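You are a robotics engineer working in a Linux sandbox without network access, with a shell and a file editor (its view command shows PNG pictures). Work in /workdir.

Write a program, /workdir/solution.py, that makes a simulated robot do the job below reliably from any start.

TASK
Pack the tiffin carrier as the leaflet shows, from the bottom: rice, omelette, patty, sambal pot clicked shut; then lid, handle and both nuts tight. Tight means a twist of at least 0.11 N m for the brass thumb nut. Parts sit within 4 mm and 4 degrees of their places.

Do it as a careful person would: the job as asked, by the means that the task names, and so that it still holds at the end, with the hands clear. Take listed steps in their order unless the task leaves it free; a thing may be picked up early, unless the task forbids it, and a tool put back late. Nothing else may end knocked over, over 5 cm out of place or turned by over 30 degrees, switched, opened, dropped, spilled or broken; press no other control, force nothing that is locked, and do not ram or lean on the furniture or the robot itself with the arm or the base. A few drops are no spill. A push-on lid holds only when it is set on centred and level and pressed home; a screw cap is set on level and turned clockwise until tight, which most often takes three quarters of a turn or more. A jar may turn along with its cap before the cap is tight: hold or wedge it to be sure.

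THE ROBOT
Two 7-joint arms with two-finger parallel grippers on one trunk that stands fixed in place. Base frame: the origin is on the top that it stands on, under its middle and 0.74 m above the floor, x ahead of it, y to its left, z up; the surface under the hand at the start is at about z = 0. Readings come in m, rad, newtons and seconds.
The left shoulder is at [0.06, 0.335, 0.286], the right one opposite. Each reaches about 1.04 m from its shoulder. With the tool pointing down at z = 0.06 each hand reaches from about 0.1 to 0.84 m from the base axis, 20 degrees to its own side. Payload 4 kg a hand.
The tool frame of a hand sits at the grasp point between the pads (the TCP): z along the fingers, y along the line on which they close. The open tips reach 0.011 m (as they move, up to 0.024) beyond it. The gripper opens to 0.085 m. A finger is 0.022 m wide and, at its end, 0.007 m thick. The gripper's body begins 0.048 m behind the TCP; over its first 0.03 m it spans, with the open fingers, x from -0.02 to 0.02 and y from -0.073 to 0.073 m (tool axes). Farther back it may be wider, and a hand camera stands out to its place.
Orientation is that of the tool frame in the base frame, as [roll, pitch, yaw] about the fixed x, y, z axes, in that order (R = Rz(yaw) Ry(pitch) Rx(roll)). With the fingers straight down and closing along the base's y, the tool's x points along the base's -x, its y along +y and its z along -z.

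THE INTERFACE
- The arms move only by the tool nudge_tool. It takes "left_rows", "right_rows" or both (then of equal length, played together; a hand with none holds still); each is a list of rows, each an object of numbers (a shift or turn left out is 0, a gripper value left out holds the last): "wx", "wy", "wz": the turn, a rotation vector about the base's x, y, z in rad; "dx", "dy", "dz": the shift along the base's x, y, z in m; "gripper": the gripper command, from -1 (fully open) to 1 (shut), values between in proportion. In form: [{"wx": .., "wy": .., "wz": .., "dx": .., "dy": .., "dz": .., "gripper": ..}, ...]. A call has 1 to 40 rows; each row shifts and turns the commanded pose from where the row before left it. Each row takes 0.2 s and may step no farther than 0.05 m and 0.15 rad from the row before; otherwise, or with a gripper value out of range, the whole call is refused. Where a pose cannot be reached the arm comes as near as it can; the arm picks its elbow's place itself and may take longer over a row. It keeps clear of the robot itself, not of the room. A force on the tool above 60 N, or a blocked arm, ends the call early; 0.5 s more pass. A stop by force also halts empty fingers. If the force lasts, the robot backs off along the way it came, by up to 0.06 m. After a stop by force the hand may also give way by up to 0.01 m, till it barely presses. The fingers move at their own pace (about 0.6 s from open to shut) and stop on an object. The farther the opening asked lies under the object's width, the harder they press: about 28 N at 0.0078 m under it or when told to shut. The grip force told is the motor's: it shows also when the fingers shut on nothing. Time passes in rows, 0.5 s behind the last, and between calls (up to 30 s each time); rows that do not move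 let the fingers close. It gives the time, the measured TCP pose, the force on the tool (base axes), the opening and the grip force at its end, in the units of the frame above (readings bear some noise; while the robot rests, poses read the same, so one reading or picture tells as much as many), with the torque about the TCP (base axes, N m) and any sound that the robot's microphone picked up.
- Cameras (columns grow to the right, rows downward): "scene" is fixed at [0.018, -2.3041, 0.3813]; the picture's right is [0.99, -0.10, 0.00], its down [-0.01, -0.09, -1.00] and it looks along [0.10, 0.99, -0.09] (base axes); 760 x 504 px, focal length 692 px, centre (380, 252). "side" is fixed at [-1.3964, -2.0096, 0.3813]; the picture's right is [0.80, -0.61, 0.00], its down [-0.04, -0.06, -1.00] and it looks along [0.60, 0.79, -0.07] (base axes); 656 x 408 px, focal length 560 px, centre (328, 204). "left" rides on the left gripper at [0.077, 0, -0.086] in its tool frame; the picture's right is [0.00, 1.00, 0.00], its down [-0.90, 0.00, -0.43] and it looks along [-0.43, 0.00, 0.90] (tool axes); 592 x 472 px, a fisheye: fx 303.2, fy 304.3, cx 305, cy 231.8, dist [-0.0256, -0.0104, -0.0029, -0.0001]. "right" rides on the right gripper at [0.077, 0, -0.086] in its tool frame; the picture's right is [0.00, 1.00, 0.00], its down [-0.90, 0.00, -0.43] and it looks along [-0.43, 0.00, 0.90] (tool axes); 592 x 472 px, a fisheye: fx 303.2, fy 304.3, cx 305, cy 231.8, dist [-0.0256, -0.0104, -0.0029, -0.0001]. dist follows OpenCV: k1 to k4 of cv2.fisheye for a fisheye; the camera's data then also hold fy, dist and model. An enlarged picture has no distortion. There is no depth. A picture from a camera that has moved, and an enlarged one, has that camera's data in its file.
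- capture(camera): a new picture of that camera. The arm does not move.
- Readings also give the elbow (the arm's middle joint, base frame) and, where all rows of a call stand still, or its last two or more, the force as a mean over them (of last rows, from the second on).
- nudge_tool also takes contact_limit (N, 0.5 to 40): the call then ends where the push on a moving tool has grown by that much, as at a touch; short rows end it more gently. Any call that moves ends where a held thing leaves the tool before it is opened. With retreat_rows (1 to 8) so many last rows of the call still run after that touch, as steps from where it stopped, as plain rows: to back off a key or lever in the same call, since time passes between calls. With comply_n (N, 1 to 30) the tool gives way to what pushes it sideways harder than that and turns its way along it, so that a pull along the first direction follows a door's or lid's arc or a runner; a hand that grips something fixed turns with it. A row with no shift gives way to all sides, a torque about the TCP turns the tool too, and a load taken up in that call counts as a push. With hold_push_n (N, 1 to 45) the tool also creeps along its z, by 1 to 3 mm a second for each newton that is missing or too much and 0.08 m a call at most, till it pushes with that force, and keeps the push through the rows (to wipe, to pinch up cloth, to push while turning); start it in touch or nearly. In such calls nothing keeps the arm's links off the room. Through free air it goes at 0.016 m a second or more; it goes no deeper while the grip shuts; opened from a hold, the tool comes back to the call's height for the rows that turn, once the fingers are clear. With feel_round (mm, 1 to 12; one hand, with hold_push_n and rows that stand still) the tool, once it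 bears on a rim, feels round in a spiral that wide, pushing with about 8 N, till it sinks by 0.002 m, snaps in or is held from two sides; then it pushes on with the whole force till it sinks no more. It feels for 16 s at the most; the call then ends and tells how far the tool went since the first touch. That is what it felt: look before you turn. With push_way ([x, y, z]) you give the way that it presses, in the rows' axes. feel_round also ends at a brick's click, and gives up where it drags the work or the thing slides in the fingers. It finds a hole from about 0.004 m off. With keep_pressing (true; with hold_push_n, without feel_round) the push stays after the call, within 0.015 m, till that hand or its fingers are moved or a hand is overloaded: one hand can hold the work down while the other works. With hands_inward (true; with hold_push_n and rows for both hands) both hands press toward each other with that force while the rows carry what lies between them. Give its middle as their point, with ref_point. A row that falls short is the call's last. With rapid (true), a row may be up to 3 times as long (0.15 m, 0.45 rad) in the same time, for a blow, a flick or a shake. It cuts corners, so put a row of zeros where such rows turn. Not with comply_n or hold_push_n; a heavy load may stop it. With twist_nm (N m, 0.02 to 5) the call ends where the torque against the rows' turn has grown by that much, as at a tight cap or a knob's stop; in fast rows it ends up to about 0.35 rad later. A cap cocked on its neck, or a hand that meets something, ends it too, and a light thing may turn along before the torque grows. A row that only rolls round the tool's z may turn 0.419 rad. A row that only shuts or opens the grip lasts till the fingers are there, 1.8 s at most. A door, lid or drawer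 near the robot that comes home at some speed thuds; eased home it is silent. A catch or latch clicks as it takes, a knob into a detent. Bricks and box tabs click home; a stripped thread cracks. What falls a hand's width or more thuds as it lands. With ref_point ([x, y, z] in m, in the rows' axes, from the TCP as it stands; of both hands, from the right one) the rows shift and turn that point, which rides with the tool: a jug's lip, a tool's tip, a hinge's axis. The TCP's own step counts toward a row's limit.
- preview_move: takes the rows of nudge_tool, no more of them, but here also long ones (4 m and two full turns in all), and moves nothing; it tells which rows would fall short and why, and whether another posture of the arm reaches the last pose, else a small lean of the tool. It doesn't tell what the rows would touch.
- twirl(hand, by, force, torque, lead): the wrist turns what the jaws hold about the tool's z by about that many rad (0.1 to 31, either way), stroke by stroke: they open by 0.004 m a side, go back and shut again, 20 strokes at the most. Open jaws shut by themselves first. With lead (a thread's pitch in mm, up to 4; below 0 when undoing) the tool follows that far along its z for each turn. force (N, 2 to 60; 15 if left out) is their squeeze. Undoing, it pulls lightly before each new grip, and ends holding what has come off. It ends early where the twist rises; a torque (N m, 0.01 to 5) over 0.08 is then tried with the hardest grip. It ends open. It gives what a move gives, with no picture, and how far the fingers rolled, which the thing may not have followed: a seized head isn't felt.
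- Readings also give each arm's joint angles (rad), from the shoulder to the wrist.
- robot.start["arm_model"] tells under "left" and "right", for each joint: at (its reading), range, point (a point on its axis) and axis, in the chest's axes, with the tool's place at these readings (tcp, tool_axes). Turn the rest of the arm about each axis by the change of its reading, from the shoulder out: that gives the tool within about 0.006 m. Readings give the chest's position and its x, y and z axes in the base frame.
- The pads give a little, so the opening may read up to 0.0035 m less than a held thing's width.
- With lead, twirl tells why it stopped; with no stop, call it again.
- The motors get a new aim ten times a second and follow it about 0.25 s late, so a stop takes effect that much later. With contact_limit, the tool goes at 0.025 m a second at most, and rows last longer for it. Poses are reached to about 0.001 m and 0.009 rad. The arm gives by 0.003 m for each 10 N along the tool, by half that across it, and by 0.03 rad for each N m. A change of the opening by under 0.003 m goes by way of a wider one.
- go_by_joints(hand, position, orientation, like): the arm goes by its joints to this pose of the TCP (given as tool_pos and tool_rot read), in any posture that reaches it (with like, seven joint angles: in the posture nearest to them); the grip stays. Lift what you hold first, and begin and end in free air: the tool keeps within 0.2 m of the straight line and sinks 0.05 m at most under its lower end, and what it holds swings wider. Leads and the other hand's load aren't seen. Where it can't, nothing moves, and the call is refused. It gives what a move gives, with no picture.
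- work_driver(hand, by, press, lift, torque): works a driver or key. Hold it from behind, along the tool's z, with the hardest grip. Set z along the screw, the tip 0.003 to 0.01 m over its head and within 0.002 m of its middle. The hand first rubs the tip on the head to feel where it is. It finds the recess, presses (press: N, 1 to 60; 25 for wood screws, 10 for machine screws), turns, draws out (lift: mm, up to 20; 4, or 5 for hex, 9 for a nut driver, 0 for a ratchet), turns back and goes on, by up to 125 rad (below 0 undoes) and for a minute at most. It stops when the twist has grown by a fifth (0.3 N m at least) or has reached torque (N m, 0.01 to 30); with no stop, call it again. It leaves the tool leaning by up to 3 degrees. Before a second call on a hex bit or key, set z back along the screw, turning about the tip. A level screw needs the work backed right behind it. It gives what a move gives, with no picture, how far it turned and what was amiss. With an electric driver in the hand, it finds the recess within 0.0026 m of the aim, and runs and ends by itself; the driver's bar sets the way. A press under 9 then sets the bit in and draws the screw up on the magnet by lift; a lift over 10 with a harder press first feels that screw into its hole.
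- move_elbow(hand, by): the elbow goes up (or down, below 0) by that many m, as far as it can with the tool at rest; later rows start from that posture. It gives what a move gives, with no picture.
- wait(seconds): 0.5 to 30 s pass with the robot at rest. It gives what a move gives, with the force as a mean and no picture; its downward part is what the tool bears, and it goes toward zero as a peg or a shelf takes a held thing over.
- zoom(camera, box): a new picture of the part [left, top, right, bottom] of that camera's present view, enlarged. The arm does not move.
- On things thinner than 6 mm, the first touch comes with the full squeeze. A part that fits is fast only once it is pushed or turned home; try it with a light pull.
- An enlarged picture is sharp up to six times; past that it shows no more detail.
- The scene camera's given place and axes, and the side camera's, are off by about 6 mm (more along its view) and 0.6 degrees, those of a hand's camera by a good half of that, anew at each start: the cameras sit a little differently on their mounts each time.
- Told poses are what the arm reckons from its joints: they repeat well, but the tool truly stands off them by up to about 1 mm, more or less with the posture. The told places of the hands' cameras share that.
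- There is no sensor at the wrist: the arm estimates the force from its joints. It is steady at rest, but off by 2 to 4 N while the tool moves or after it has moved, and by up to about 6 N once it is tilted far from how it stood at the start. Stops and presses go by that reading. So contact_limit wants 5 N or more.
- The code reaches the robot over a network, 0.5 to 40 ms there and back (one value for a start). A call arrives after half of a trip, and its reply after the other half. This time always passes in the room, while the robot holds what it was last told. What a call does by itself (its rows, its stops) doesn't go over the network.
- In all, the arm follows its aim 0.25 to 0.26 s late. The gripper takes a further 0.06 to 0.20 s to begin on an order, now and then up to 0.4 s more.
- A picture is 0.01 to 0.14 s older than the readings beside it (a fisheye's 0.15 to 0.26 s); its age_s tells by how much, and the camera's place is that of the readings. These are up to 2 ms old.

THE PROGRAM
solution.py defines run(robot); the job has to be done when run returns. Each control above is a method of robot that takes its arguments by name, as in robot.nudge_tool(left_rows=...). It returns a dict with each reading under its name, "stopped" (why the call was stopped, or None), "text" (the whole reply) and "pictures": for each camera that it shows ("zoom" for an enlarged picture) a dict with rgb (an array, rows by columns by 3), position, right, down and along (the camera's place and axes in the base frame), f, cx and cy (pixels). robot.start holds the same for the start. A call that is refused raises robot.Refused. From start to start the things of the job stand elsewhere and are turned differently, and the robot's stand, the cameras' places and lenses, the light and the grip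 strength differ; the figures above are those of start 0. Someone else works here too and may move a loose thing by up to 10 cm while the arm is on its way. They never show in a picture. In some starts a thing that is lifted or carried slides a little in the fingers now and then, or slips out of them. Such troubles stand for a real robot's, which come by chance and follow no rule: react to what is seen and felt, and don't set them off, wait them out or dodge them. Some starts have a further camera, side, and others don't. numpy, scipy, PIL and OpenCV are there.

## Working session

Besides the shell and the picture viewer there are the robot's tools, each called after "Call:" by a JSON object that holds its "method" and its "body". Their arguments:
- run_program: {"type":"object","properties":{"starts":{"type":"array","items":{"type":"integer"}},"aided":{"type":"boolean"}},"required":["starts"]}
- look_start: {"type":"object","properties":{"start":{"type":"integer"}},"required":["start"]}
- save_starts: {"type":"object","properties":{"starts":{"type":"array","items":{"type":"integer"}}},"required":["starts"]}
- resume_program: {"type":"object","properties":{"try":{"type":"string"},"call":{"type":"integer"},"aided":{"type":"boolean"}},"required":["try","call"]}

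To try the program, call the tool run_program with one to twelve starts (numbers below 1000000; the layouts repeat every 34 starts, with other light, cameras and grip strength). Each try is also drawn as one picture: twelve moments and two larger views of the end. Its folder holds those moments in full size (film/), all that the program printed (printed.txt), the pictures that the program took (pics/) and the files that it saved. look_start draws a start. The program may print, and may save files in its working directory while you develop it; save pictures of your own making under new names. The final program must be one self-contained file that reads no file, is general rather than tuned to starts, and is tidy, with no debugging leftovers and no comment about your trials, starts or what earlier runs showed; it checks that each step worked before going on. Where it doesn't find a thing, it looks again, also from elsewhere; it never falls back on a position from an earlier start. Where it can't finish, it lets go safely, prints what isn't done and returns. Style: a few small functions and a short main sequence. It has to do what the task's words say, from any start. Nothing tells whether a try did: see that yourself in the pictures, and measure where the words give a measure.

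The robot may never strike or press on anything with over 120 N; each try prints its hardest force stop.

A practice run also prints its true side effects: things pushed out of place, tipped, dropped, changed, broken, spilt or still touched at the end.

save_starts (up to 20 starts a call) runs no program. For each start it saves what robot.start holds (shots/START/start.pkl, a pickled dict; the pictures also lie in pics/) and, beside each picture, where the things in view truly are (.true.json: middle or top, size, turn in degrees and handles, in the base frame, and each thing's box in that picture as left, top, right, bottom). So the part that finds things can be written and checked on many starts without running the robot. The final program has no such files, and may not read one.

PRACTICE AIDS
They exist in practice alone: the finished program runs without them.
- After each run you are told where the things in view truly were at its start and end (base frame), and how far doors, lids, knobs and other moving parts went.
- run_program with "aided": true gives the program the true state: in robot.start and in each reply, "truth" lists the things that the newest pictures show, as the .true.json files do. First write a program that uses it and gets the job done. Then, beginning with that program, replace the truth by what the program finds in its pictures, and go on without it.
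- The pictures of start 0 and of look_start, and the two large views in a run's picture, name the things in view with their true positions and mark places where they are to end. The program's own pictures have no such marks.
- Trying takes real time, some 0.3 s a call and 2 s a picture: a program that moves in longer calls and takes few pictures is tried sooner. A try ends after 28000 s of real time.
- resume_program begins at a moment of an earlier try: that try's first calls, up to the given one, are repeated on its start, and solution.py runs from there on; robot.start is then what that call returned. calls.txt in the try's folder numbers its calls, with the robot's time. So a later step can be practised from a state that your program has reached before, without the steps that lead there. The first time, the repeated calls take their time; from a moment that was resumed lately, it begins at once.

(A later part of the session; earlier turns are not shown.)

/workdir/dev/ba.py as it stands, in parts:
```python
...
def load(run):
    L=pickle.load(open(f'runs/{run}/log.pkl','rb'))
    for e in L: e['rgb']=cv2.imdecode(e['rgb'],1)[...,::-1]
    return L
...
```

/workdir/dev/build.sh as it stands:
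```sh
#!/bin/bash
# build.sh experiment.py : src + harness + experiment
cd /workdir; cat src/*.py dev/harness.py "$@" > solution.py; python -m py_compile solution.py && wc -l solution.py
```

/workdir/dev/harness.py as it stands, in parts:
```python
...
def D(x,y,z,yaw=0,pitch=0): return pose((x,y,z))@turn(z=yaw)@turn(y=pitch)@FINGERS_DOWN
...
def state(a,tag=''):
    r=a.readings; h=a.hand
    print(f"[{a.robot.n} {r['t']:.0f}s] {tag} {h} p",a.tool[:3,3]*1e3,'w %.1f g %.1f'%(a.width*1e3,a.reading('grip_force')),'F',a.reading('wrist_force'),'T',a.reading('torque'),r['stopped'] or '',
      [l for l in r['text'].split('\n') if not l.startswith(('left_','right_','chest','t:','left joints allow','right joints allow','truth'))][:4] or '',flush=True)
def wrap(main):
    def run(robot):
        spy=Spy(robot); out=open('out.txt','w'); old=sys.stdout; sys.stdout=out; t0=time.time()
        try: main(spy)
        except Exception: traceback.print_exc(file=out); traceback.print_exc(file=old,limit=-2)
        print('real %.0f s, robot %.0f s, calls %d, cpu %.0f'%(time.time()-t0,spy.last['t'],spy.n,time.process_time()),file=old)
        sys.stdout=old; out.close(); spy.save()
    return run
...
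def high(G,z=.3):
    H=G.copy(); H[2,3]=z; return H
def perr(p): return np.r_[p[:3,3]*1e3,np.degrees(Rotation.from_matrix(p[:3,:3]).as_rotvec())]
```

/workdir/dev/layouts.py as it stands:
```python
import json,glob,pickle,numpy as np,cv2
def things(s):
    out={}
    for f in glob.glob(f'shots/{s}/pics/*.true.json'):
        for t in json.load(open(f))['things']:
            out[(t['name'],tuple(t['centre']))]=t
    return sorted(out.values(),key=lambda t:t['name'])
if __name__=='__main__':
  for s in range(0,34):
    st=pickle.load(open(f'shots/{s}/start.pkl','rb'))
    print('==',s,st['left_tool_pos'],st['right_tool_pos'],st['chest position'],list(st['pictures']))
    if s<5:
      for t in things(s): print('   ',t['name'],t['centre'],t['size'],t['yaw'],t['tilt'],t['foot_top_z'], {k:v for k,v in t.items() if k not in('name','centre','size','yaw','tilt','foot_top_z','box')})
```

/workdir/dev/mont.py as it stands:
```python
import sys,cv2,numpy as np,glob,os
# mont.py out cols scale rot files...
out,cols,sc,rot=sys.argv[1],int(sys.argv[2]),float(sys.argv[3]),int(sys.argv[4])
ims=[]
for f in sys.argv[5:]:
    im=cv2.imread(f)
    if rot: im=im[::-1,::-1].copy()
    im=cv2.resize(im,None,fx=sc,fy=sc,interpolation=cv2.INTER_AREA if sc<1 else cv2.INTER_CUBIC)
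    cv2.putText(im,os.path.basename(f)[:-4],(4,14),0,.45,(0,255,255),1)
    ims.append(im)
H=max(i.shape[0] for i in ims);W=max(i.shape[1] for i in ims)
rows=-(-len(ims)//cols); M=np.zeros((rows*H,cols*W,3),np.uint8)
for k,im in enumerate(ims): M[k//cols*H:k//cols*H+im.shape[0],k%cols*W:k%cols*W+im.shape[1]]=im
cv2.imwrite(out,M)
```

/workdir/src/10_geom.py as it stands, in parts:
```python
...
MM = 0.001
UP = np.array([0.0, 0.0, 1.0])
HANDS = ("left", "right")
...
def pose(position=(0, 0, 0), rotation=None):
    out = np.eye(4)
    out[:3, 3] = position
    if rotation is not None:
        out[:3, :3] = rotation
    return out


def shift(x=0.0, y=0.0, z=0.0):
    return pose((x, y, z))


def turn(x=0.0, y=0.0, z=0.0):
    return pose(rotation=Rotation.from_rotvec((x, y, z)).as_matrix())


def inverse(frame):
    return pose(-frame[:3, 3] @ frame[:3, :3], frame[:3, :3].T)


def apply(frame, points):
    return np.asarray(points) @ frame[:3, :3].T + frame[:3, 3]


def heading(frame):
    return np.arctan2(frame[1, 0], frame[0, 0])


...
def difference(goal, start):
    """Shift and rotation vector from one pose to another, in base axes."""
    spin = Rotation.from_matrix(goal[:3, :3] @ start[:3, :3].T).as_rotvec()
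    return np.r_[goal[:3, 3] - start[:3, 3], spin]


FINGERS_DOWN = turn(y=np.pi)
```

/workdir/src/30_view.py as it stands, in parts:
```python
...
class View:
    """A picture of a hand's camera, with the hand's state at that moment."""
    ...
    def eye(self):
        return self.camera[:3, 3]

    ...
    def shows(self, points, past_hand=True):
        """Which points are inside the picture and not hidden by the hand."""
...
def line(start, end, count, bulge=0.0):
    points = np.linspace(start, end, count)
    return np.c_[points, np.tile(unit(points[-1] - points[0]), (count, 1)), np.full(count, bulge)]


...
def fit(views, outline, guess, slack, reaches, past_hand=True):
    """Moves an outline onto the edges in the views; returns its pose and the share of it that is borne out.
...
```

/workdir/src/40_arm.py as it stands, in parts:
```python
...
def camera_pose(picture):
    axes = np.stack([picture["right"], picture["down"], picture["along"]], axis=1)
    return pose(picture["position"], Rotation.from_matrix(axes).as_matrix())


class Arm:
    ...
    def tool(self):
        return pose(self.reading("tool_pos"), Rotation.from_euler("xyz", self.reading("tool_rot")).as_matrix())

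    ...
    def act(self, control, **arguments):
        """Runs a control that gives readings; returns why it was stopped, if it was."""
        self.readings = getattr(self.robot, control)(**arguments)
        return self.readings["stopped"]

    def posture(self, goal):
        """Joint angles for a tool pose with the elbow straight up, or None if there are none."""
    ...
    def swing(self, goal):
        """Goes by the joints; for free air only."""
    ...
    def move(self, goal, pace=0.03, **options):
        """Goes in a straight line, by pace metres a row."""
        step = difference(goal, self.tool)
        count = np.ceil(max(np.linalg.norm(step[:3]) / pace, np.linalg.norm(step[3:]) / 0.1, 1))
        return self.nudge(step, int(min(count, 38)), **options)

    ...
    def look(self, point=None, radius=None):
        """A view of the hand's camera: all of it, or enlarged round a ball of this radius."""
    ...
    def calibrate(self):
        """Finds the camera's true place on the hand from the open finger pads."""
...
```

```bash
cd /workdir; cut -c1-330 runs/007_start8/out.txt; cut -c1-420 runs/007_start13/out.txt
```

```text
[5 18s] down right p [ 508.7 -227.5   48.6] w 29.6 g 0.0 F [0.2, -0.8, 1.7] T [0.09, 0.03, 0.25]  
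[6 19s] grip right p [ 508.6 -227.6   48.6] w 3.6 g 26.1 F [0.3, 0.1, 0.7] T [-0.12, 0.1, 0.23]  
[7 21s] lift right p [ 508.5 -227.2  150.2] w 3.6 g 26.8 F [-0.4, 1.2, -2.8] T [-0.15, -0.15, -0.04]  
 inhand 0.48200588264300537 [ 0.61 -0.63 -0.48 -0.48 -0.74 -0.3 ] world [ 457.06 -216.98  109.19    0.09   -0.96   90.66]
   truth {'name': 'enamel tin', 'centre': [0.456, -0.217, 0.132], 'yaw': 91.0, 'tilt': 0, 'foot_top_z': [0.109, 0.156]}
[11 23s] shake right p [ 507.9 -228.   149.7] w 3.6 g 27.2 F [-0.4, 1.0, -0.6] T [-0.14, -0.02, -0.01]  
 inhand 0.5093130410426373 [ 0.42 -0.63 -0.6  -0.29 -0.46 -0.28] world [ 456.19 -217.8   108.96    0.69   -0.75   90.91]
   truth {'name': 'enamel tin', 'centre': [0.456, -0.218, 0.132], 'yaw': 91.0, 'tilt': 0, 'foot_top_z': [0.108, 0.156]}
[15 26s] set right p [ 508.9 -227.3   48.4] w 3.6 g 27.1 F [0.2, -0.4, 0.8] T [-0.07, 0.01, 0.03] stopped in row 1 (right hand): the force on the tool changed by as much as was asked; the commanded pose now lies on the row's line, as far along as the tool got ["stopped in row 1 (right hand): the force on the tool changed by as m
 after 0.7057969845340374 [ 456.69 -217.97    7.59   -0.03    0.28   90.63]
[22 34s] down right p [ 508.7 -227.4   58.3] w 29.6 g 0.0 F [0.3, 2.7, 1.8] T [-0.32, -0.05, 0.02]  
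[23 36s] grip right p [ 508.6 -227.4   58.3] w 3.6 g 27.2 F [0.3, 2.7, 1.2] T [-0.29, -0.14, -0.05]  
[24 37s] lift right p [ 509.3 -227.7  149.7] w 3.6 g 27.2 F [0.5, -0.7, -1.7] T [0.18, 0.02, -0.11]  
 inhand 0.4963350376733357 [ 0.26  0.39 -1.28 -0.28 -0.41  0.74] world [ 456.82 -218.1    97.89   -0.37   -0.02   91.42]
   truth {'name': 'enamel tin', 'centre': [0.457, -0.218, 0.122], 'yaw': 91.0, 'tilt': 1, 'foot_top_z': [0.098, 0.146]}
[28 40s] shake right p [ 509.  -227.9  150.9] w 3.6 g 26.9 F [1.1, 0.7, -0.5] T [-0.08, 0.07, 0.03]  
 inhand 0.4715545201942555 [ 0.16 -0.01 -1.   -0.29 -0.34  0.57] world [ 456.83 -217.48   99.65    0.3    -0.48   91.01]
   truth {'name': 'enamel tin', 'centre': [0.457, -0.218, 0.123], 'yaw': 91.0, 'tilt': 0, 'foot_top_z': [0.1, 0.147]}
[32 42s] set right p [ 510.2 -227.    58.5] w 3.6 g 27.2 F [-1.2, 1.2, 1.4] T [-0.23, -0.31, 0.13] stopped in row 1 (right hand): the force on the tool changed by as much as was asked; the commanded pose now lies on the row's line, as far along as the tool got ["stopped in row 1 (right hand): the force on the tool changed by as 
 after 0.7130419784834171 [ 457.05 -218.41    7.52   -0.01    0.28   90.9 ]
[39 63s] down right p [ 457.1 -218.9   35.2] w 60.4 g 0.0 F [1.2, 1.0, 1.8] T [-0.13, 0.12, 0.02]  
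[40 69s] grip right p [ 457.  -218.9   35. ] w 77.2 g 0.0 F [0.4, 0.9, 1.9] T [-0.13, 0.02, 0.04]  
[41 71s] lift right p [ 457.  -217.8  150.8] w 77.6 g 0.1 F [0.8, -0.4, -1.4] T [0.0, 0.12, -0.15]  
 inhand 0.46947123510165223 [ 0.21 -0.08  0.26 -0.05 -0.02  0.1 ] world [ 456.9  -217.68  122.81    0.13    0.35   91.37]
   truth {'name': 'enamel tin', 'centre': [0.457, -0.217, 0.147], 'yaw': 91.0, 'tilt': 0, 'foot_top_z': [0.123, 0.17]}
[45 74s] shake right p [ 456.9 -219.   150.3] w 78.4 g 0.1 F [-0.8, 0.5, -0.9] T [-0.06, -0.04, 0.0]  
 inhand 0.49306289671046344 [ 0.24 -0.18  0.37 -0.11  0.04  0.13] world [ 457.08 -218.74  122.42   -0.11   -0.09   90.88]
   truth {'name': 'enamel tin', 'centre': [0.457, -0.218, 0.147], 'yaw': 91.0, 'tilt': 1, 'foot_top_z': [0.123, 0.17]}
[49 77s] set right p [ 457.  -217.8   34.8] w 79.6 g 0.1 F [-0.5, -0.1, 0.7] T [0.03, 0.06, 0.13] stopped in row 1 (right hand): the force on the tool changed by as much as was asked; the commanded pose now lies on the row's line, as far along as the tool got ["stopped in row 1 (right hand): the force on the tool changed by as m
 after 0.7761351429558156 [ 457.37 -217.17    7.43    0.      0.07   90.9 ]
[60 96s] potato patty asked 54.0 right p [ 358.6 -497.9   25.8] w 54.4 g 0.1 F [0.6, 0.7, 0.1] T [-0.06, 0.16, 0.08]  
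[61 97s] potato patty asked 52.0 right p [ 358.6 -497.9   25.7] w 52.4 g 0.0 F [0.2, 0.4, 0.2] T [0.01, 0.08, 0.1]  
[62 99s] potato patty asked 51.0 right p [ 358.6 -497.9   25.7] w 51.2 g 0.1 F [0.3, 0.2, 0.7] T [0.03, 0.11, 0.11]  
[63 100s] potato patty asked 50.5 right p [ 358.6 -497.9   25.7] w 51.2 g 0.0 F [0.2, 0.4, 0.4] T [-0.01, 0.08, 0.12]  
[64 101s] potato patty asked 50.0 right p [ 358.6 -497.9   25.9] w 50.8 g 1.3 F [-0.2, 0.3, 0.4] T [-0.02, 0.03, 0.12] stopped in row 3 (right hand): the held thing left the tool; the commanded pose is now the measured one ['stopped in row 3 (right hand): the held thing left the tool; the commanded pose is now the measured one']
[65 103s] lift right p [ 358.7 -497.6  120.3] w 50.8 g 1.6 F [-1.7, 0.4, 0.5] T [0.11, -0.28, -0.09]  
   truth {'name': 'potato patty', 'centre': [0.36, -0.497, 0.105], 'yaw': -126.0, 'tilt': 0, 'foot_top_z': [0.094, 0.116]}
   truth {'name': 'potato patty', 'centre': [0.361, -0.498, 0.011], 'yaw': -126.0, 'tilt': 0, 'foot_top_z': [0.0, 0.021]}
[74 121s] rice mound asked 58.0 left p [373.7 388.1  33.1] w 58.4 g 0.0 F [1.0, -1.2, -0.3] T [0.03, 0.19, 0.02]  
[75 122s] rice mound asked 56.0 left p [373.7 388.1  33. ] w 56.0 g 0.0 F [1.2, -0.9, -0.5] T [-0.03, 0.24, -0.03]  
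[76 123s] rice mound asked 55.0 left p [373.7 388.1  33.1] w 56.0 g 0.0 F [1.2, -0.9, -0.4] T [-0.03, 0.23, -0.04]  
[77 124s] rice mound asked 54.5 left p [373.7 388.1  33.1] w 55.6 g 1.4 F [1.2, -0.9, 0.0] T [-0.03, 0.21, -0.06]  
[78 126s] rice mound asked 54.0 left p [373.8 388.2  33.2] w 55.2 g 2.2 F [1.5, -1.5, 0.0] T [0.16, 0.24, -0.06] stopped in row 3 (left hand): the held thing left the tool; the commanded pose is now the measured one ['stopped in row 3 (left hand): the held thing left the tool; the commanded pose is now the measured one']
[79 127s] lift left p [374.2 387.8 121.2] w 56.4 g 0.1 F [0.4, 0.5, 0.0] T [-0.33, 0.12, -0.05]  
   truth {'name': 'rice mound', 'centre': [0.374, 0.388, 0.024], 'yaw': -146.0, 'tilt': 0, 'foot_top_z': [0.008, 0.039]}
   truth {'name': 'rice mound', 'centre': [0.374, 0.388, 0.024], 'yaw': -146.0, 'tilt': 0, 'foot_top_z': [0.008, 0.039]}
[8 14s] lid right p [ 297.  -363.7   31.1] w 48.1 g 34.8 F [-0.1, 0.7, -0.2] T [-0.07, -0.14, -0.05]  
[15 20s] touch right p [ 367.3 -510.6   41.2] w 48.1 g 35.7 F [0.3, 0.1, 1.7] T [0.07, 0.01, 0.0] stopped in row 1 (right hand): the force on the tool changed by as much as was asked; the commanded pose now lies on the row's line, as far along as the tool got ["stopped in row 1 (right hand): the force on the tool changed by as much as was asked; the commanded pose now lies on the row's line, as far along as the tool 
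   truth {'name': 'sambal pot lid', 'centre': [0.367, -0.511, 0.024], 'yaw': -96.0, 'tilt': 1, 'foot_top_z': [0.018, 0.03]}
[17 22s] press 10 right p [ 367.6 -511.    40.7] w 48.1 g 34.4 F [0.0, 2.0, 9.6] T [-0.07, 0.0, -0.06]  
   truth {'name': 'sambal pot lid', 'centre': [0.368, -0.511, 0.023], 'yaw': -96.0, 'tilt': 1, 'foot_top_z': [0.018, 0.029]}
[19 24s] press 15 right p [ 367.5 -510.6   39.8] w 48.1 g 35.0 F [-1.2, 1.3, 13.3] T [0.27, -0.14, -0.01]  ['heard: snap']
   truth {'name': 'sambal pot lid', 'centre': [0.368, -0.511, 0.023], 'yaw': -96.0, 'tilt': 0, 'foot_top_z': [0.017, 0.028]}
[21 26s] press 20 right p [ 367.8 -510.9   39.5] w 48.1 g 34.9 F [-2.7, 2.6, 19.6] T [0.07, -0.2, -0.06]  
   truth {'name': 'sambal pot lid', 'centre': [0.368, -0.511, 0.022], 'yaw': -96.0, 'tilt': 0, 'foot_top_z': [0.017, 0.028]}
[23 28s] press 30 right p [ 368.3 -511.6   35.9] w 48.1 g 34.5 F [-2.5, 3.9, 31.0] T [0.17, -0.08, -0.06]  
   truth {'name': 'sambal pot lid', 'centre': [0.368, -0.512, 0.022], 'yaw': -98.0, 'tilt': 0, 'foot_top_z': [0.017, 0.028]}
   truth {'name': 'sambal pot lid', 'centre': [0.368, -0.512, 0.023], 'yaw': -98.0, 'tilt': 0, 'foot_top_z': [0.017, 0.028]}
[32 42s] nut right p [ 621.1 -372.9   28.4] w 25.2 g 35.0 F [-0.3, -0.2, -0.3] T [0.04, -0.05, -0.08]  
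 inhand 0.5079665620688796 [-0.71 -0.08  0.48 -0.51  2.91 -0.  ]
 tip [288.04   0.49 230.  ] 0.0
[42 54s] over right p [288.    0.4 260.1] w 24.8 g 34.8 F [0.0, 1.4, -0.4] T [-0.21, 0.02, 0.0]  
[43 55s] touch right p [287.3   0.4 251.3] w 24.8 g 35.1 F [0.5, 0.3, 1.4] T [0.04, -0.03, -0.05] stopped in row 1 (right hand): the force on the tool changed by as much as was asked; the commanded pose now lies on the row's line, as far along as the tool got ["stopped in row 1 (right hand): the force on the tool changed by as much as was asked; the commanded pose now lies on the row's line, as far along as the tool 
   truth {'name': 'brass thumb nut', 'centre': [0.288, 0.001, 0.231], 'yaw': 110.0, 'tilt': 0, 'foot_top_z': [0.223, 0.239]}
[45 87s] twirl right p [285.7  -0.6 251.4] w 38.0 g 0.1 F [-0.6, 1.0, 1.1] T [-0.11, -0.11, 0.03]  ['fingers rolled: 6.004', 'strokes: 4']
t_grip_force: 0.1
left_joint angles: [-0.731, 0.586, -1.311, 1.674, 0.581, 1.34, 2.461]
left_elbow: [0.2229, 0.49, 0.6398]
right_tool_pos: [0.2857, -0.0006, 0.2514]
right_tool_rot: [3.127, -0.059, 0.286]
right_wrist_force: [-0.6, 1.0, 1.1]
right_mean force: [-0.74, 0.69, 0.75]
right_torque: [-0.11, -0.11, 0.03]
right_width: 0.038
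right_grip_force: 0.1
right_joint angles: [0.874, 0.257, -0.166, 1.756, 0.103, 1.101, -0.792]
right_elbow: [0.132, -0.2531, 0.6929]
chest position: [-0.0001, -0.0, 0.2859]
chest axes: [[1.0, 0.0, 0.0], [0.0, 1.0, 0.0], [0.0, 0.0, 1.0]]
fingers rolled: 6.004
strokes: 4
   truth {'name': 'brass thumb nut', 'centre': [0.287, -0.001, 0.23], 'yaw': 124.0, 'tilt': 0, 'foot_top_z': [0.222, 0.238]}
[47 119s] twirl right p [285.   -0.1 250.4] w 38.0 g 0.2 F [0.2, -0.9, 0.0] T [0.28, 0.03, -0.06]  ['fingers rolled: 6.004', 'strokes: 4']
eft_grip_force: 0.0
left_joint angles: [-0.731, 0.586, -1.311, 1.674, 0.581, 1.34, 2.461]
left_elbow: [0.2229, 0.49, 0.6398]
right_tool_pos: [0.285, -0.0001, 0.2504]
right_tool_rot: [3.107, -0.054, 0.573]
right_wrist_force: [0.2, -0.9, 0.0]
right_mean force: [0.23, -0.76, -0.11]
right_torque: [0.28, 0.03, -0.06]
right_width: 0.038
right_grip_force: 0.2
right_joint angles: [0.791, 0.265, -0.279, 1.754, 0.145, 1.103, -0.552]
right_elbow: [0.141, -0.2569, 0.692]
chest position: [-0.0001, -0.0, 0.2859]
chest axes: [[1.0, 0.0, 0.0], [0.0, 1.0, 0.0], [0.0, 0.0, 1.0]]
fingers rolled: 6.004
strokes: 4
   truth {'name': 'brass thumb nut', 'centre': [0.286, -0.001, 0.229], 'yaw': 140.0, 'tilt': 0, 'foot_top_z': [0.221, 0.237]}
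```

```bash
cd /workdir && ls runs/007_start13/pics/*.png runs/007_start8/pics/*.png | xargs -n1 basename | tr '\n' ' '; python dev/mont.py dev/a.png 4 .7 0 runs/007_start8/pics/{008_right,009_zoom,042_right,066_right,080_left}.png runs/007_start13/pics/{010_right,014_right,027_right,034_zoom,038_zoom,044_right,048_right}.png
```

```text
000_left.png 000_right.png 000_scene.png 000_side.png 001_zoom.png 002_zoom.png 012_right.png 016_right.png 019_right.png 021_right.png 023_right.png 026_right.png 028_right.png 032_right.png 041_zoom.png 046_zoom.png 053_right.png 056_right.png 059_right.png 000_left.png 000_right.png 000_scene.png 000_side.png 001_zoom.png 002_zoom.png 010_right.png 011_zoom.png 014_right.png 015_zoom.png 022_zoom.png 029_right.png 030_zoom.png 034_right.png 035_zoom.png 042_zoom.png 050_right.png 051_zoom.png 054_right.png 055_zoom.png 063_zoom.png 079_right.png 084_right.png 096_left.png 101_left.png [ WARN:0@0.008] global loadsave.cpp:275 findDecoder imread_('runs/007_start8/pics/008_right.png'): can't open/read file: check file path/integrity
Traceback (most recent call last):
  File "/workdir/dev/mont.py", line 8, in <module>
    im=cv2.resize(im,None,fx=sc,fy=sc,interpolation=cv2.INTER_AREA if sc<1 else cv2.INTER_CUBIC)
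cv2.error: OpenCV(4.12.0) /io/opencv/modules/imgproc/src/resize.cpp:4208: error: (-215:Assertion failed) !ssize.empty() in function 'resize'
```

```bash
cd /workdir && python dev/mont.py dev/a.png 4 .68 0 runs/007_start8/pics/{010_right,011_zoom,050_right,079_right,096_left}.png runs/007_start13/pics/{012_right,016_right,032_right,041_zoom,046_zoom,053_right,059_right}.png
```

```text
(no output)
```

View /workdir/dev/a.png

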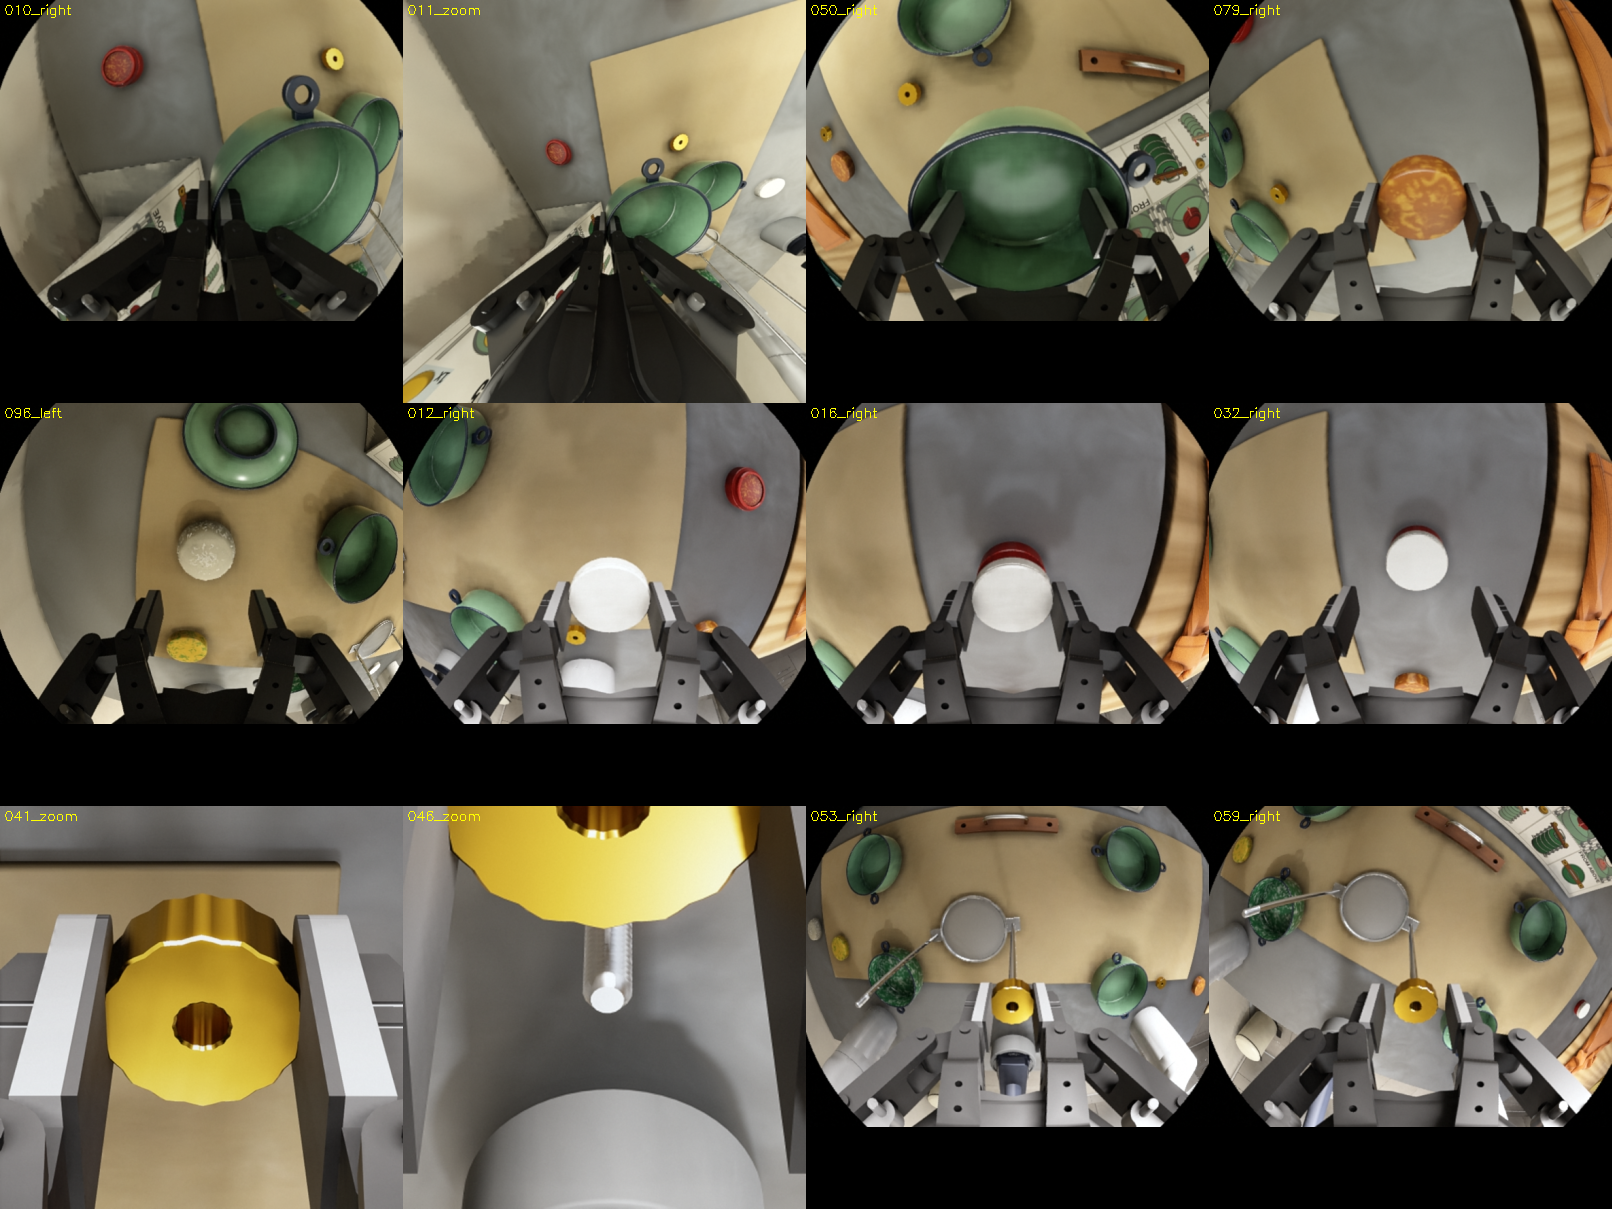

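```bash
cd /workdir && python - <<'EOF'
import pickle,collections,numpy as np
for r in('007_start8','007_start13'):
    L=pickle.load(open(f'runs/{r}/spy.pkl','rb')); S=collections.defaultdict(list); t=0;w=L[0][2]['wall']
    for n,k,e in L[1:]:
        S[n].append((e['t']-t,e['wall']-w)); t=e['t']; w=e['wall']
    for n,v in S.items(): v=np.array(v); print(r,n,len(v),v.sum(0).round(1),v.mean(0).round(2))
for n,k,e in L:
    if n=='twirl': print({a:b for a,b in e.items() if not a.startswith(('left','right','text','truth','chest','pictures'))})
    if 'snap' in e['text']: print({a:b for a,b in e.items() if not a.startswith(('left','right','text','truth','chest','pictures'))})
print(L[20][2]['text'][:1500])
EOF
```

```text
Traceback (most recent call last):
  File "<stdin>", line 5, in <module>
KeyError: 't'
```

```bash
cd /workdir && python - <<'EOF'
import pickle,collections,numpy as np
for r in('007_start8','007_start13'):
    L=pickle.load(open(f'runs/{r}/spy.pkl','rb')); S=collections.defaultdict(list); t=0;w=L[0][2]['wall']
    for n,k,e in L[1:]:
        S[n].append((e.get('t',t)-t,e['wall']-w)); t=e.get('t',t); w=e['wall']
    for n,v in S.items(): v=np.array(v); print(r,n,len(v),v.sum(0).round(1),v.mean(0).round(2))
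for n,k,e in L:
    if n=='twirl': print({a:b for a,b in e.items() if not a.startswith(('left','right','text','truth','chest','pictures'))})
    if 'snap' in e['text']: print({a:b for a,b in e.items() if not a.startswith(('left','right','text','truth','chest','pictures'))})
print(L[19][2]['text'][:1500])
EOF
```

```text
007_start8 zoom 11 [ 0.  17.6] [0.  1.6]
007_start8 go_by_joints 5 [43.3 58.6] [ 8.66 11.72]
007_start8 nudge_tool 58 [ 89.6 145.8] [1.54 2.51]
007_start8 capture 10 [ 0.  18.3] [0.   1.83]
007_start13 zoom 4 [0.  7.3] [0.   1.82]
007_start13 go_by_joints 3 [14.8 26.2] [4.93 8.73]
007_start13 nudge_tool 27 [39.5 76.4] [1.46 2.83]
007_start13 capture 11 [ 0.  20.7] [0.   1.88]
007_start13 wait 1 [1.  1.4] [1.   1.42]
007_start13 twirl 2 [ 63.4 114.5] [31.7  57.27]
{'stopped': None, 't': 24.0, 'heard': 'snap', 'wall': 1798049716.7049158}
{'stopped': None, 't': 87.0, 'fingers rolled': 6.004, 'strokes': 4, 'wall': 1798049847.1169314}
{'stopped': None, 't': 118.7, 'fingers rolled': 6.004, 'strokes': 4, 'wall': 1798049904.1859646}
t: 24.0
left_tool_pos: [0.4581, 0.2922, 0.2618]
left_tool_rot: [-3.141, 0.0, -3.141]
left_wrist_force: [-0.4, -0.4, 0.0]
left_mean force: [-0.27, -0.23, 0.06]
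left_torque: [0.05, 0.01, -0.07]
left_width: 0.0853
left_grip_force: 0.1
left_joint angles: [-0.731, 0.586, -1.311, 1.674, 0.581, 1.342, 2.461]
left_elbow: [0.2229, 0.49, 0.6398]
right_tool_pos: [0.3675, -0.5106, 0.0398]
right_tool_rot: [-3.14, -0.005, -0.002]
right_wrist_force: [-1.2, 1.3, 13.3]
right_mean force: [-1.43, 1.55, 13.81]
right_torque: [0.27, -0.14, -0.01]
right_width: 0.0481
right_grip_force: 35.0
right_joint angles: [-0.513, 0.579, 0.035, 2.154, -0.059, 0.407, 0.595]
right_elbow: [0.2581, -0.448, 0.638]
right joints allow a turn about the tool's z of: [4.712, -3.665]
chest position: [-0.0001, -0.0, 0.2859]
chest axes: [[1.0, 0.0, 0.0001], [0.0, 1.0, -0.0002], [-0.0001, 0.0002, 1.0]]
heard: snap
```

```bash
cd /workdir && cat > src/60_scene.py <<'EOF'


# ---------------------------------------------------------------- finding things on the worktop

CELL = 0.0025
BOARD_TOP, BOARD_HALF = 0.008, np.array([0.16, 0.45])
GRID = np.stack(np.meshgrid(np.arange(-0.1, 0.8, CELL), np.arange(-1.0, 1.0, CELL), 0.0, indexing="ij"), -1)[:, :, 0]


def from_above(view, height):
    """The view redrawn on a level plane: log colours, and where they are seen."""
    points = GRID + UP * height
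    return np.log(view.colours(points) + 8), view.shows(points)


def board_outline(eye):
    x, y = BOARD_HALF / MM
    return np.vstack([edge for side in (1, -1) for edge in (
        line((side * x, -y, 8), (side * x, y, 8), 60), line((-x, side * y, 8), (x, side * y, 8), 30))])


def find_board(views):
    """The beige board is warmer in colour than the worktop round it."""
    def band(margin):
        offsets = np.abs(np.mgrid[-70:71, -186:187].transpose(1, 2, 0)) * CELL
        return np.all(offsets < BOARD_HALF + margin, axis=-1).astype(np.float32)

    response = 0
    for view in views:
        colours, seen = from_above(view, BOARD_TOP)
        warmth = colours[..., 0] - colours[..., 2]
        warmth = np.clip(warmth, *np.percentile(warmth[seen], (20, 70)))
        warmth = np.where(seen, (warmth - warmth[seen].mean()) / warmth[seen].std(), 0).astype(np.float32)
        response += cv2.filter2D(warmth, -1, 2 * band(0) - band(0.014) - band(-0.014), borderType=cv2.BORDER_CONSTANT)
    middle = pose(GRID.reshape(-1, 3)[response.argmax()])
    return max((fit(views, board_outline, middle @ turn(z=angle), (15, 15, 0, 0, 0, 3), (12, 8, 5, 4, 3))
                for angle in (-0.04, 0, 0.04)), key=lambda result: result[1])
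EOF
cat >> dev/geo2.py <<'EOF'
from layouts import things
def startviews(s):
    st=pickle.load(open(f'shots/{s}/start.pkl','rb')); out=[]
    for h in HANDS:
        p=st['pictures'][h]; out.append(View(p,camera_pose(p),pose(st[h+'_tool_pos'],Rotation.from_euler('xyz',st[h+'_tool_rot']).as_matrix()),st[h+'_width']))
    return out
EOF
python - <<'EOF'
exec(open('dev/geo2.py').read())
import time
for s in range(34):
    V=startviews(s); t0=time.time(); B,sc=find_board(V); T=things(s); b=[t for t in T if 'board' in t['name']][0]; l=[t for t in T if 'leaflet' in t['name']]
    Bt=pose((*b['centre'][:2],0))@turn(z=np.radians(b['yaw']+90))
    print(s,round(sc,2),((B[:2,3]-b['centre'][:2])*1e3).round(0),round(np.degrees(heading(B))-b['yaw']-90,1),b['centre'],b['yaw'],l and (apply(inverse(Bt),l[0]['centre'])*1e3,l[0]['yaw']-b['yaw']),[v.tool[:3,3] for v in V],round(time.time()-t0,1))
EOF
```

```text
0 0.52 [-1.  4.] 0.2 [0.338, 0.212, 0.004] -90.0 (array([297.,  -6., 133.]), 0.0) [array([0.42, 0.48, 0.27]), array([0.38, 0.01, 0.31])] 0.8
1 0.56 [-2. -1.] -0.2 [0.338, 0.212, 0.004] -90.0 (array([282.,  -4., 133.]), 1.0) [array([0.41, 0.46, 0.33]), array([0.38, 0.  , 0.36])] 0.7
2 0.66 [-3.  9.] -0.0 [0.338, 0.112, 0.004] -90.0 (array([293., -19., 133.]), 0.0) [array([0.43, 0.45, 0.34]), array([0.38, 0.01, 0.33])] 0.7
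3 0.48 [-1. -2.] 0.2 [0.338, 0.112, 0.004] -90.0 (array([290., -13., 133.]), -1.0) [array([0.4 , 0.5 , 0.33]), array([ 0.38, -0.02,  0.35])] 0.7
4 0.78 [-3.  3.] 0.1 [0.338, 0.012, 0.004] -90.0 (array([285.,  20., 133.]), -2.0) [array([0.46, 0.28, 0.3 ]), array([ 0.37, -0.05,  0.29])] 0.7
5 0.61 [-1. -1.] -0.2 [0.332, 0.005, 0.004] -90.0 (array([294.,  25., 133.]), 0.0) [array([0.44, 0.32, 0.27]), array([ 0.45, -0.08,  0.36])] 0.8
6 0.54 [-2. -2.] -0.1 [0.338, 0.012, 0.004] -90.0 (array([285.,   0., 133.]), 0.0) [array([0.38, 0.26, 0.36]), array([ 0.46, -0.05,  0.27])] 0.7
7 0.79 [-1.  8.] 0.8 [0.286, -0.047, 0.004] -91.0 (array([294.22,  -9.87, 133.  ]), 3.0) [array([0.45, 0.11, 0.28]), array([ 0.49, -0.22,  0.28])] 0.7
8 0.63 [-1. -2.] -0.1 [0.338, 0.012, 0.004] -90.0 (array([290.,   0., 133.]), -1.0) [array([0.46, 0.29, 0.29]), array([ 0.44, -0.13,  0.26])] 0.7
9 0.47 [-3. -6.] 0.2 [0.338, 0.012, 0.004] -90.0 (array([290., -16., 133.]), -1.0) [array([0.4 , 0.36, 0.34]), array([ 0.38, -0.03,  0.29])] 0.7
10 0.45 [-0.  2.] 0.4 [0.338, -0.088, 0.004] -90.0 (array([285.,   7., 133.]), -2.0) [array([0.43, 0.17, 0.36]), array([ 0.4 , -0.23,  0.36])] 0.7
11 0.53 [-2. -1.] -0.0 [0.338, -0.188, 0.004] -90.0 (array([283.,  17., 133.]), -1.0) [array([0.46, 0.02, 0.37]), array([ 0.43, -0.46,  0.33])] 0.7
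12 0.63 [-1. -1.] 0.1 [0.338, 0.212, 0.004] -90.0 (array([296., -25., 133.]), 0.0) [array([0.39, 0.59, 0.37]), array([0.37, 0.03, 0.29])] 0.7
13 0.68 [-4.  0.] -0.1 [0.338, 0.012, 0.004] -90.0 (array([287., -38., 133.]), -2.0) [array([0.46, 0.29, 0.26]), array([ 0.37, -0.08,  0.35])] 0.7
14 0.66 [-5. -3.] -0.2 [0.341, 0.074, 0.004] -91.0 (array([292.27, -12.9 , 133.  ]), 1.0) [array([0.41, 0.46, 0.27]), array([0.37, 0.03, 0.3 ])] 0.7
15 0.54 [2. 1.] 0.1 [0.338, -0.188, 0.004] -90.0 (array([288.,  27., 133.]), 3.0) [array([0.46, 0.03, 0.37]), array([ 0.44, -0.44,  0.26])] 0.8Traceback (most recent call last):
  File "<stdin>", line 4, in <module>
IndexError: list index out of range
```

```bash
cd /workdir && cat >> dev/harness.py <<'EOF'
VIEWS=[]
def keepview(tag,a,v,t=None):
    VIEWS.append((tag,t,dict(v.picture,rgb=cv2.imencode('.png',v.picture['rgb'][...,::-1])[1]),v.camera,v.tool,v.width,a.hand,a.mount)); pickle.dump(VIEWS,open('views.pkl','wb')); return v
EOF
cat > dev/ex6.py <<'EOF'
def main(robot):
    A={h:Arm(robot,h) for h in HANDS}; L,R=A['left'],A['right']
    for a in A.values():
        m=a.mount; a.calibrate(); d=difference(inverse(m)@a.mount,np.eye(4)); print(a.hand,d[:3]*1e3,np.degrees(d[3:]))
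    B,s=find_board([keepview('start',a,View(a.lens,a.tool@a.mount,a.tool,a.width)) for a in A.values()]); print(perr(B),s)
    for a,y in((R,.52),(L,.14),(L,.44),(R,.16)):
        a.swing(B@D(.02,a.side*y,.41,a.side*np.pi/2)); a.act('wait',seconds=.5); keepview('survey',a,a.look(),robot.seen); state(a)
    for t in robot.start['truth']:
        if t['name']=='brass thumb nut' and t.get('tilt',0)>8:
            c=np.array(t['centre'])
            for yaw in(np.pi,2.,-2.):
              for pitch in(0,.3,.5):
                az=np.arctan2(c[1]+.335,c[0]-.06); G=pose(c)@turn(z=az)@turn(y=pitch)@turn(z=yaw)@shift(z=.09)@FINGERS_DOWN@shift(-.02)
                if R.posture(G) is None: continue
                R.swing(high(G,.3)); R.move(G); R.act('wait',seconds=.5); keepview('nut',R,R.look(c,.025),t); R.move(high(G,.3)); break
run=wrap(main)
EOF
dev/build.sh dev/ex6.py
```

```text
531 solution.py
```

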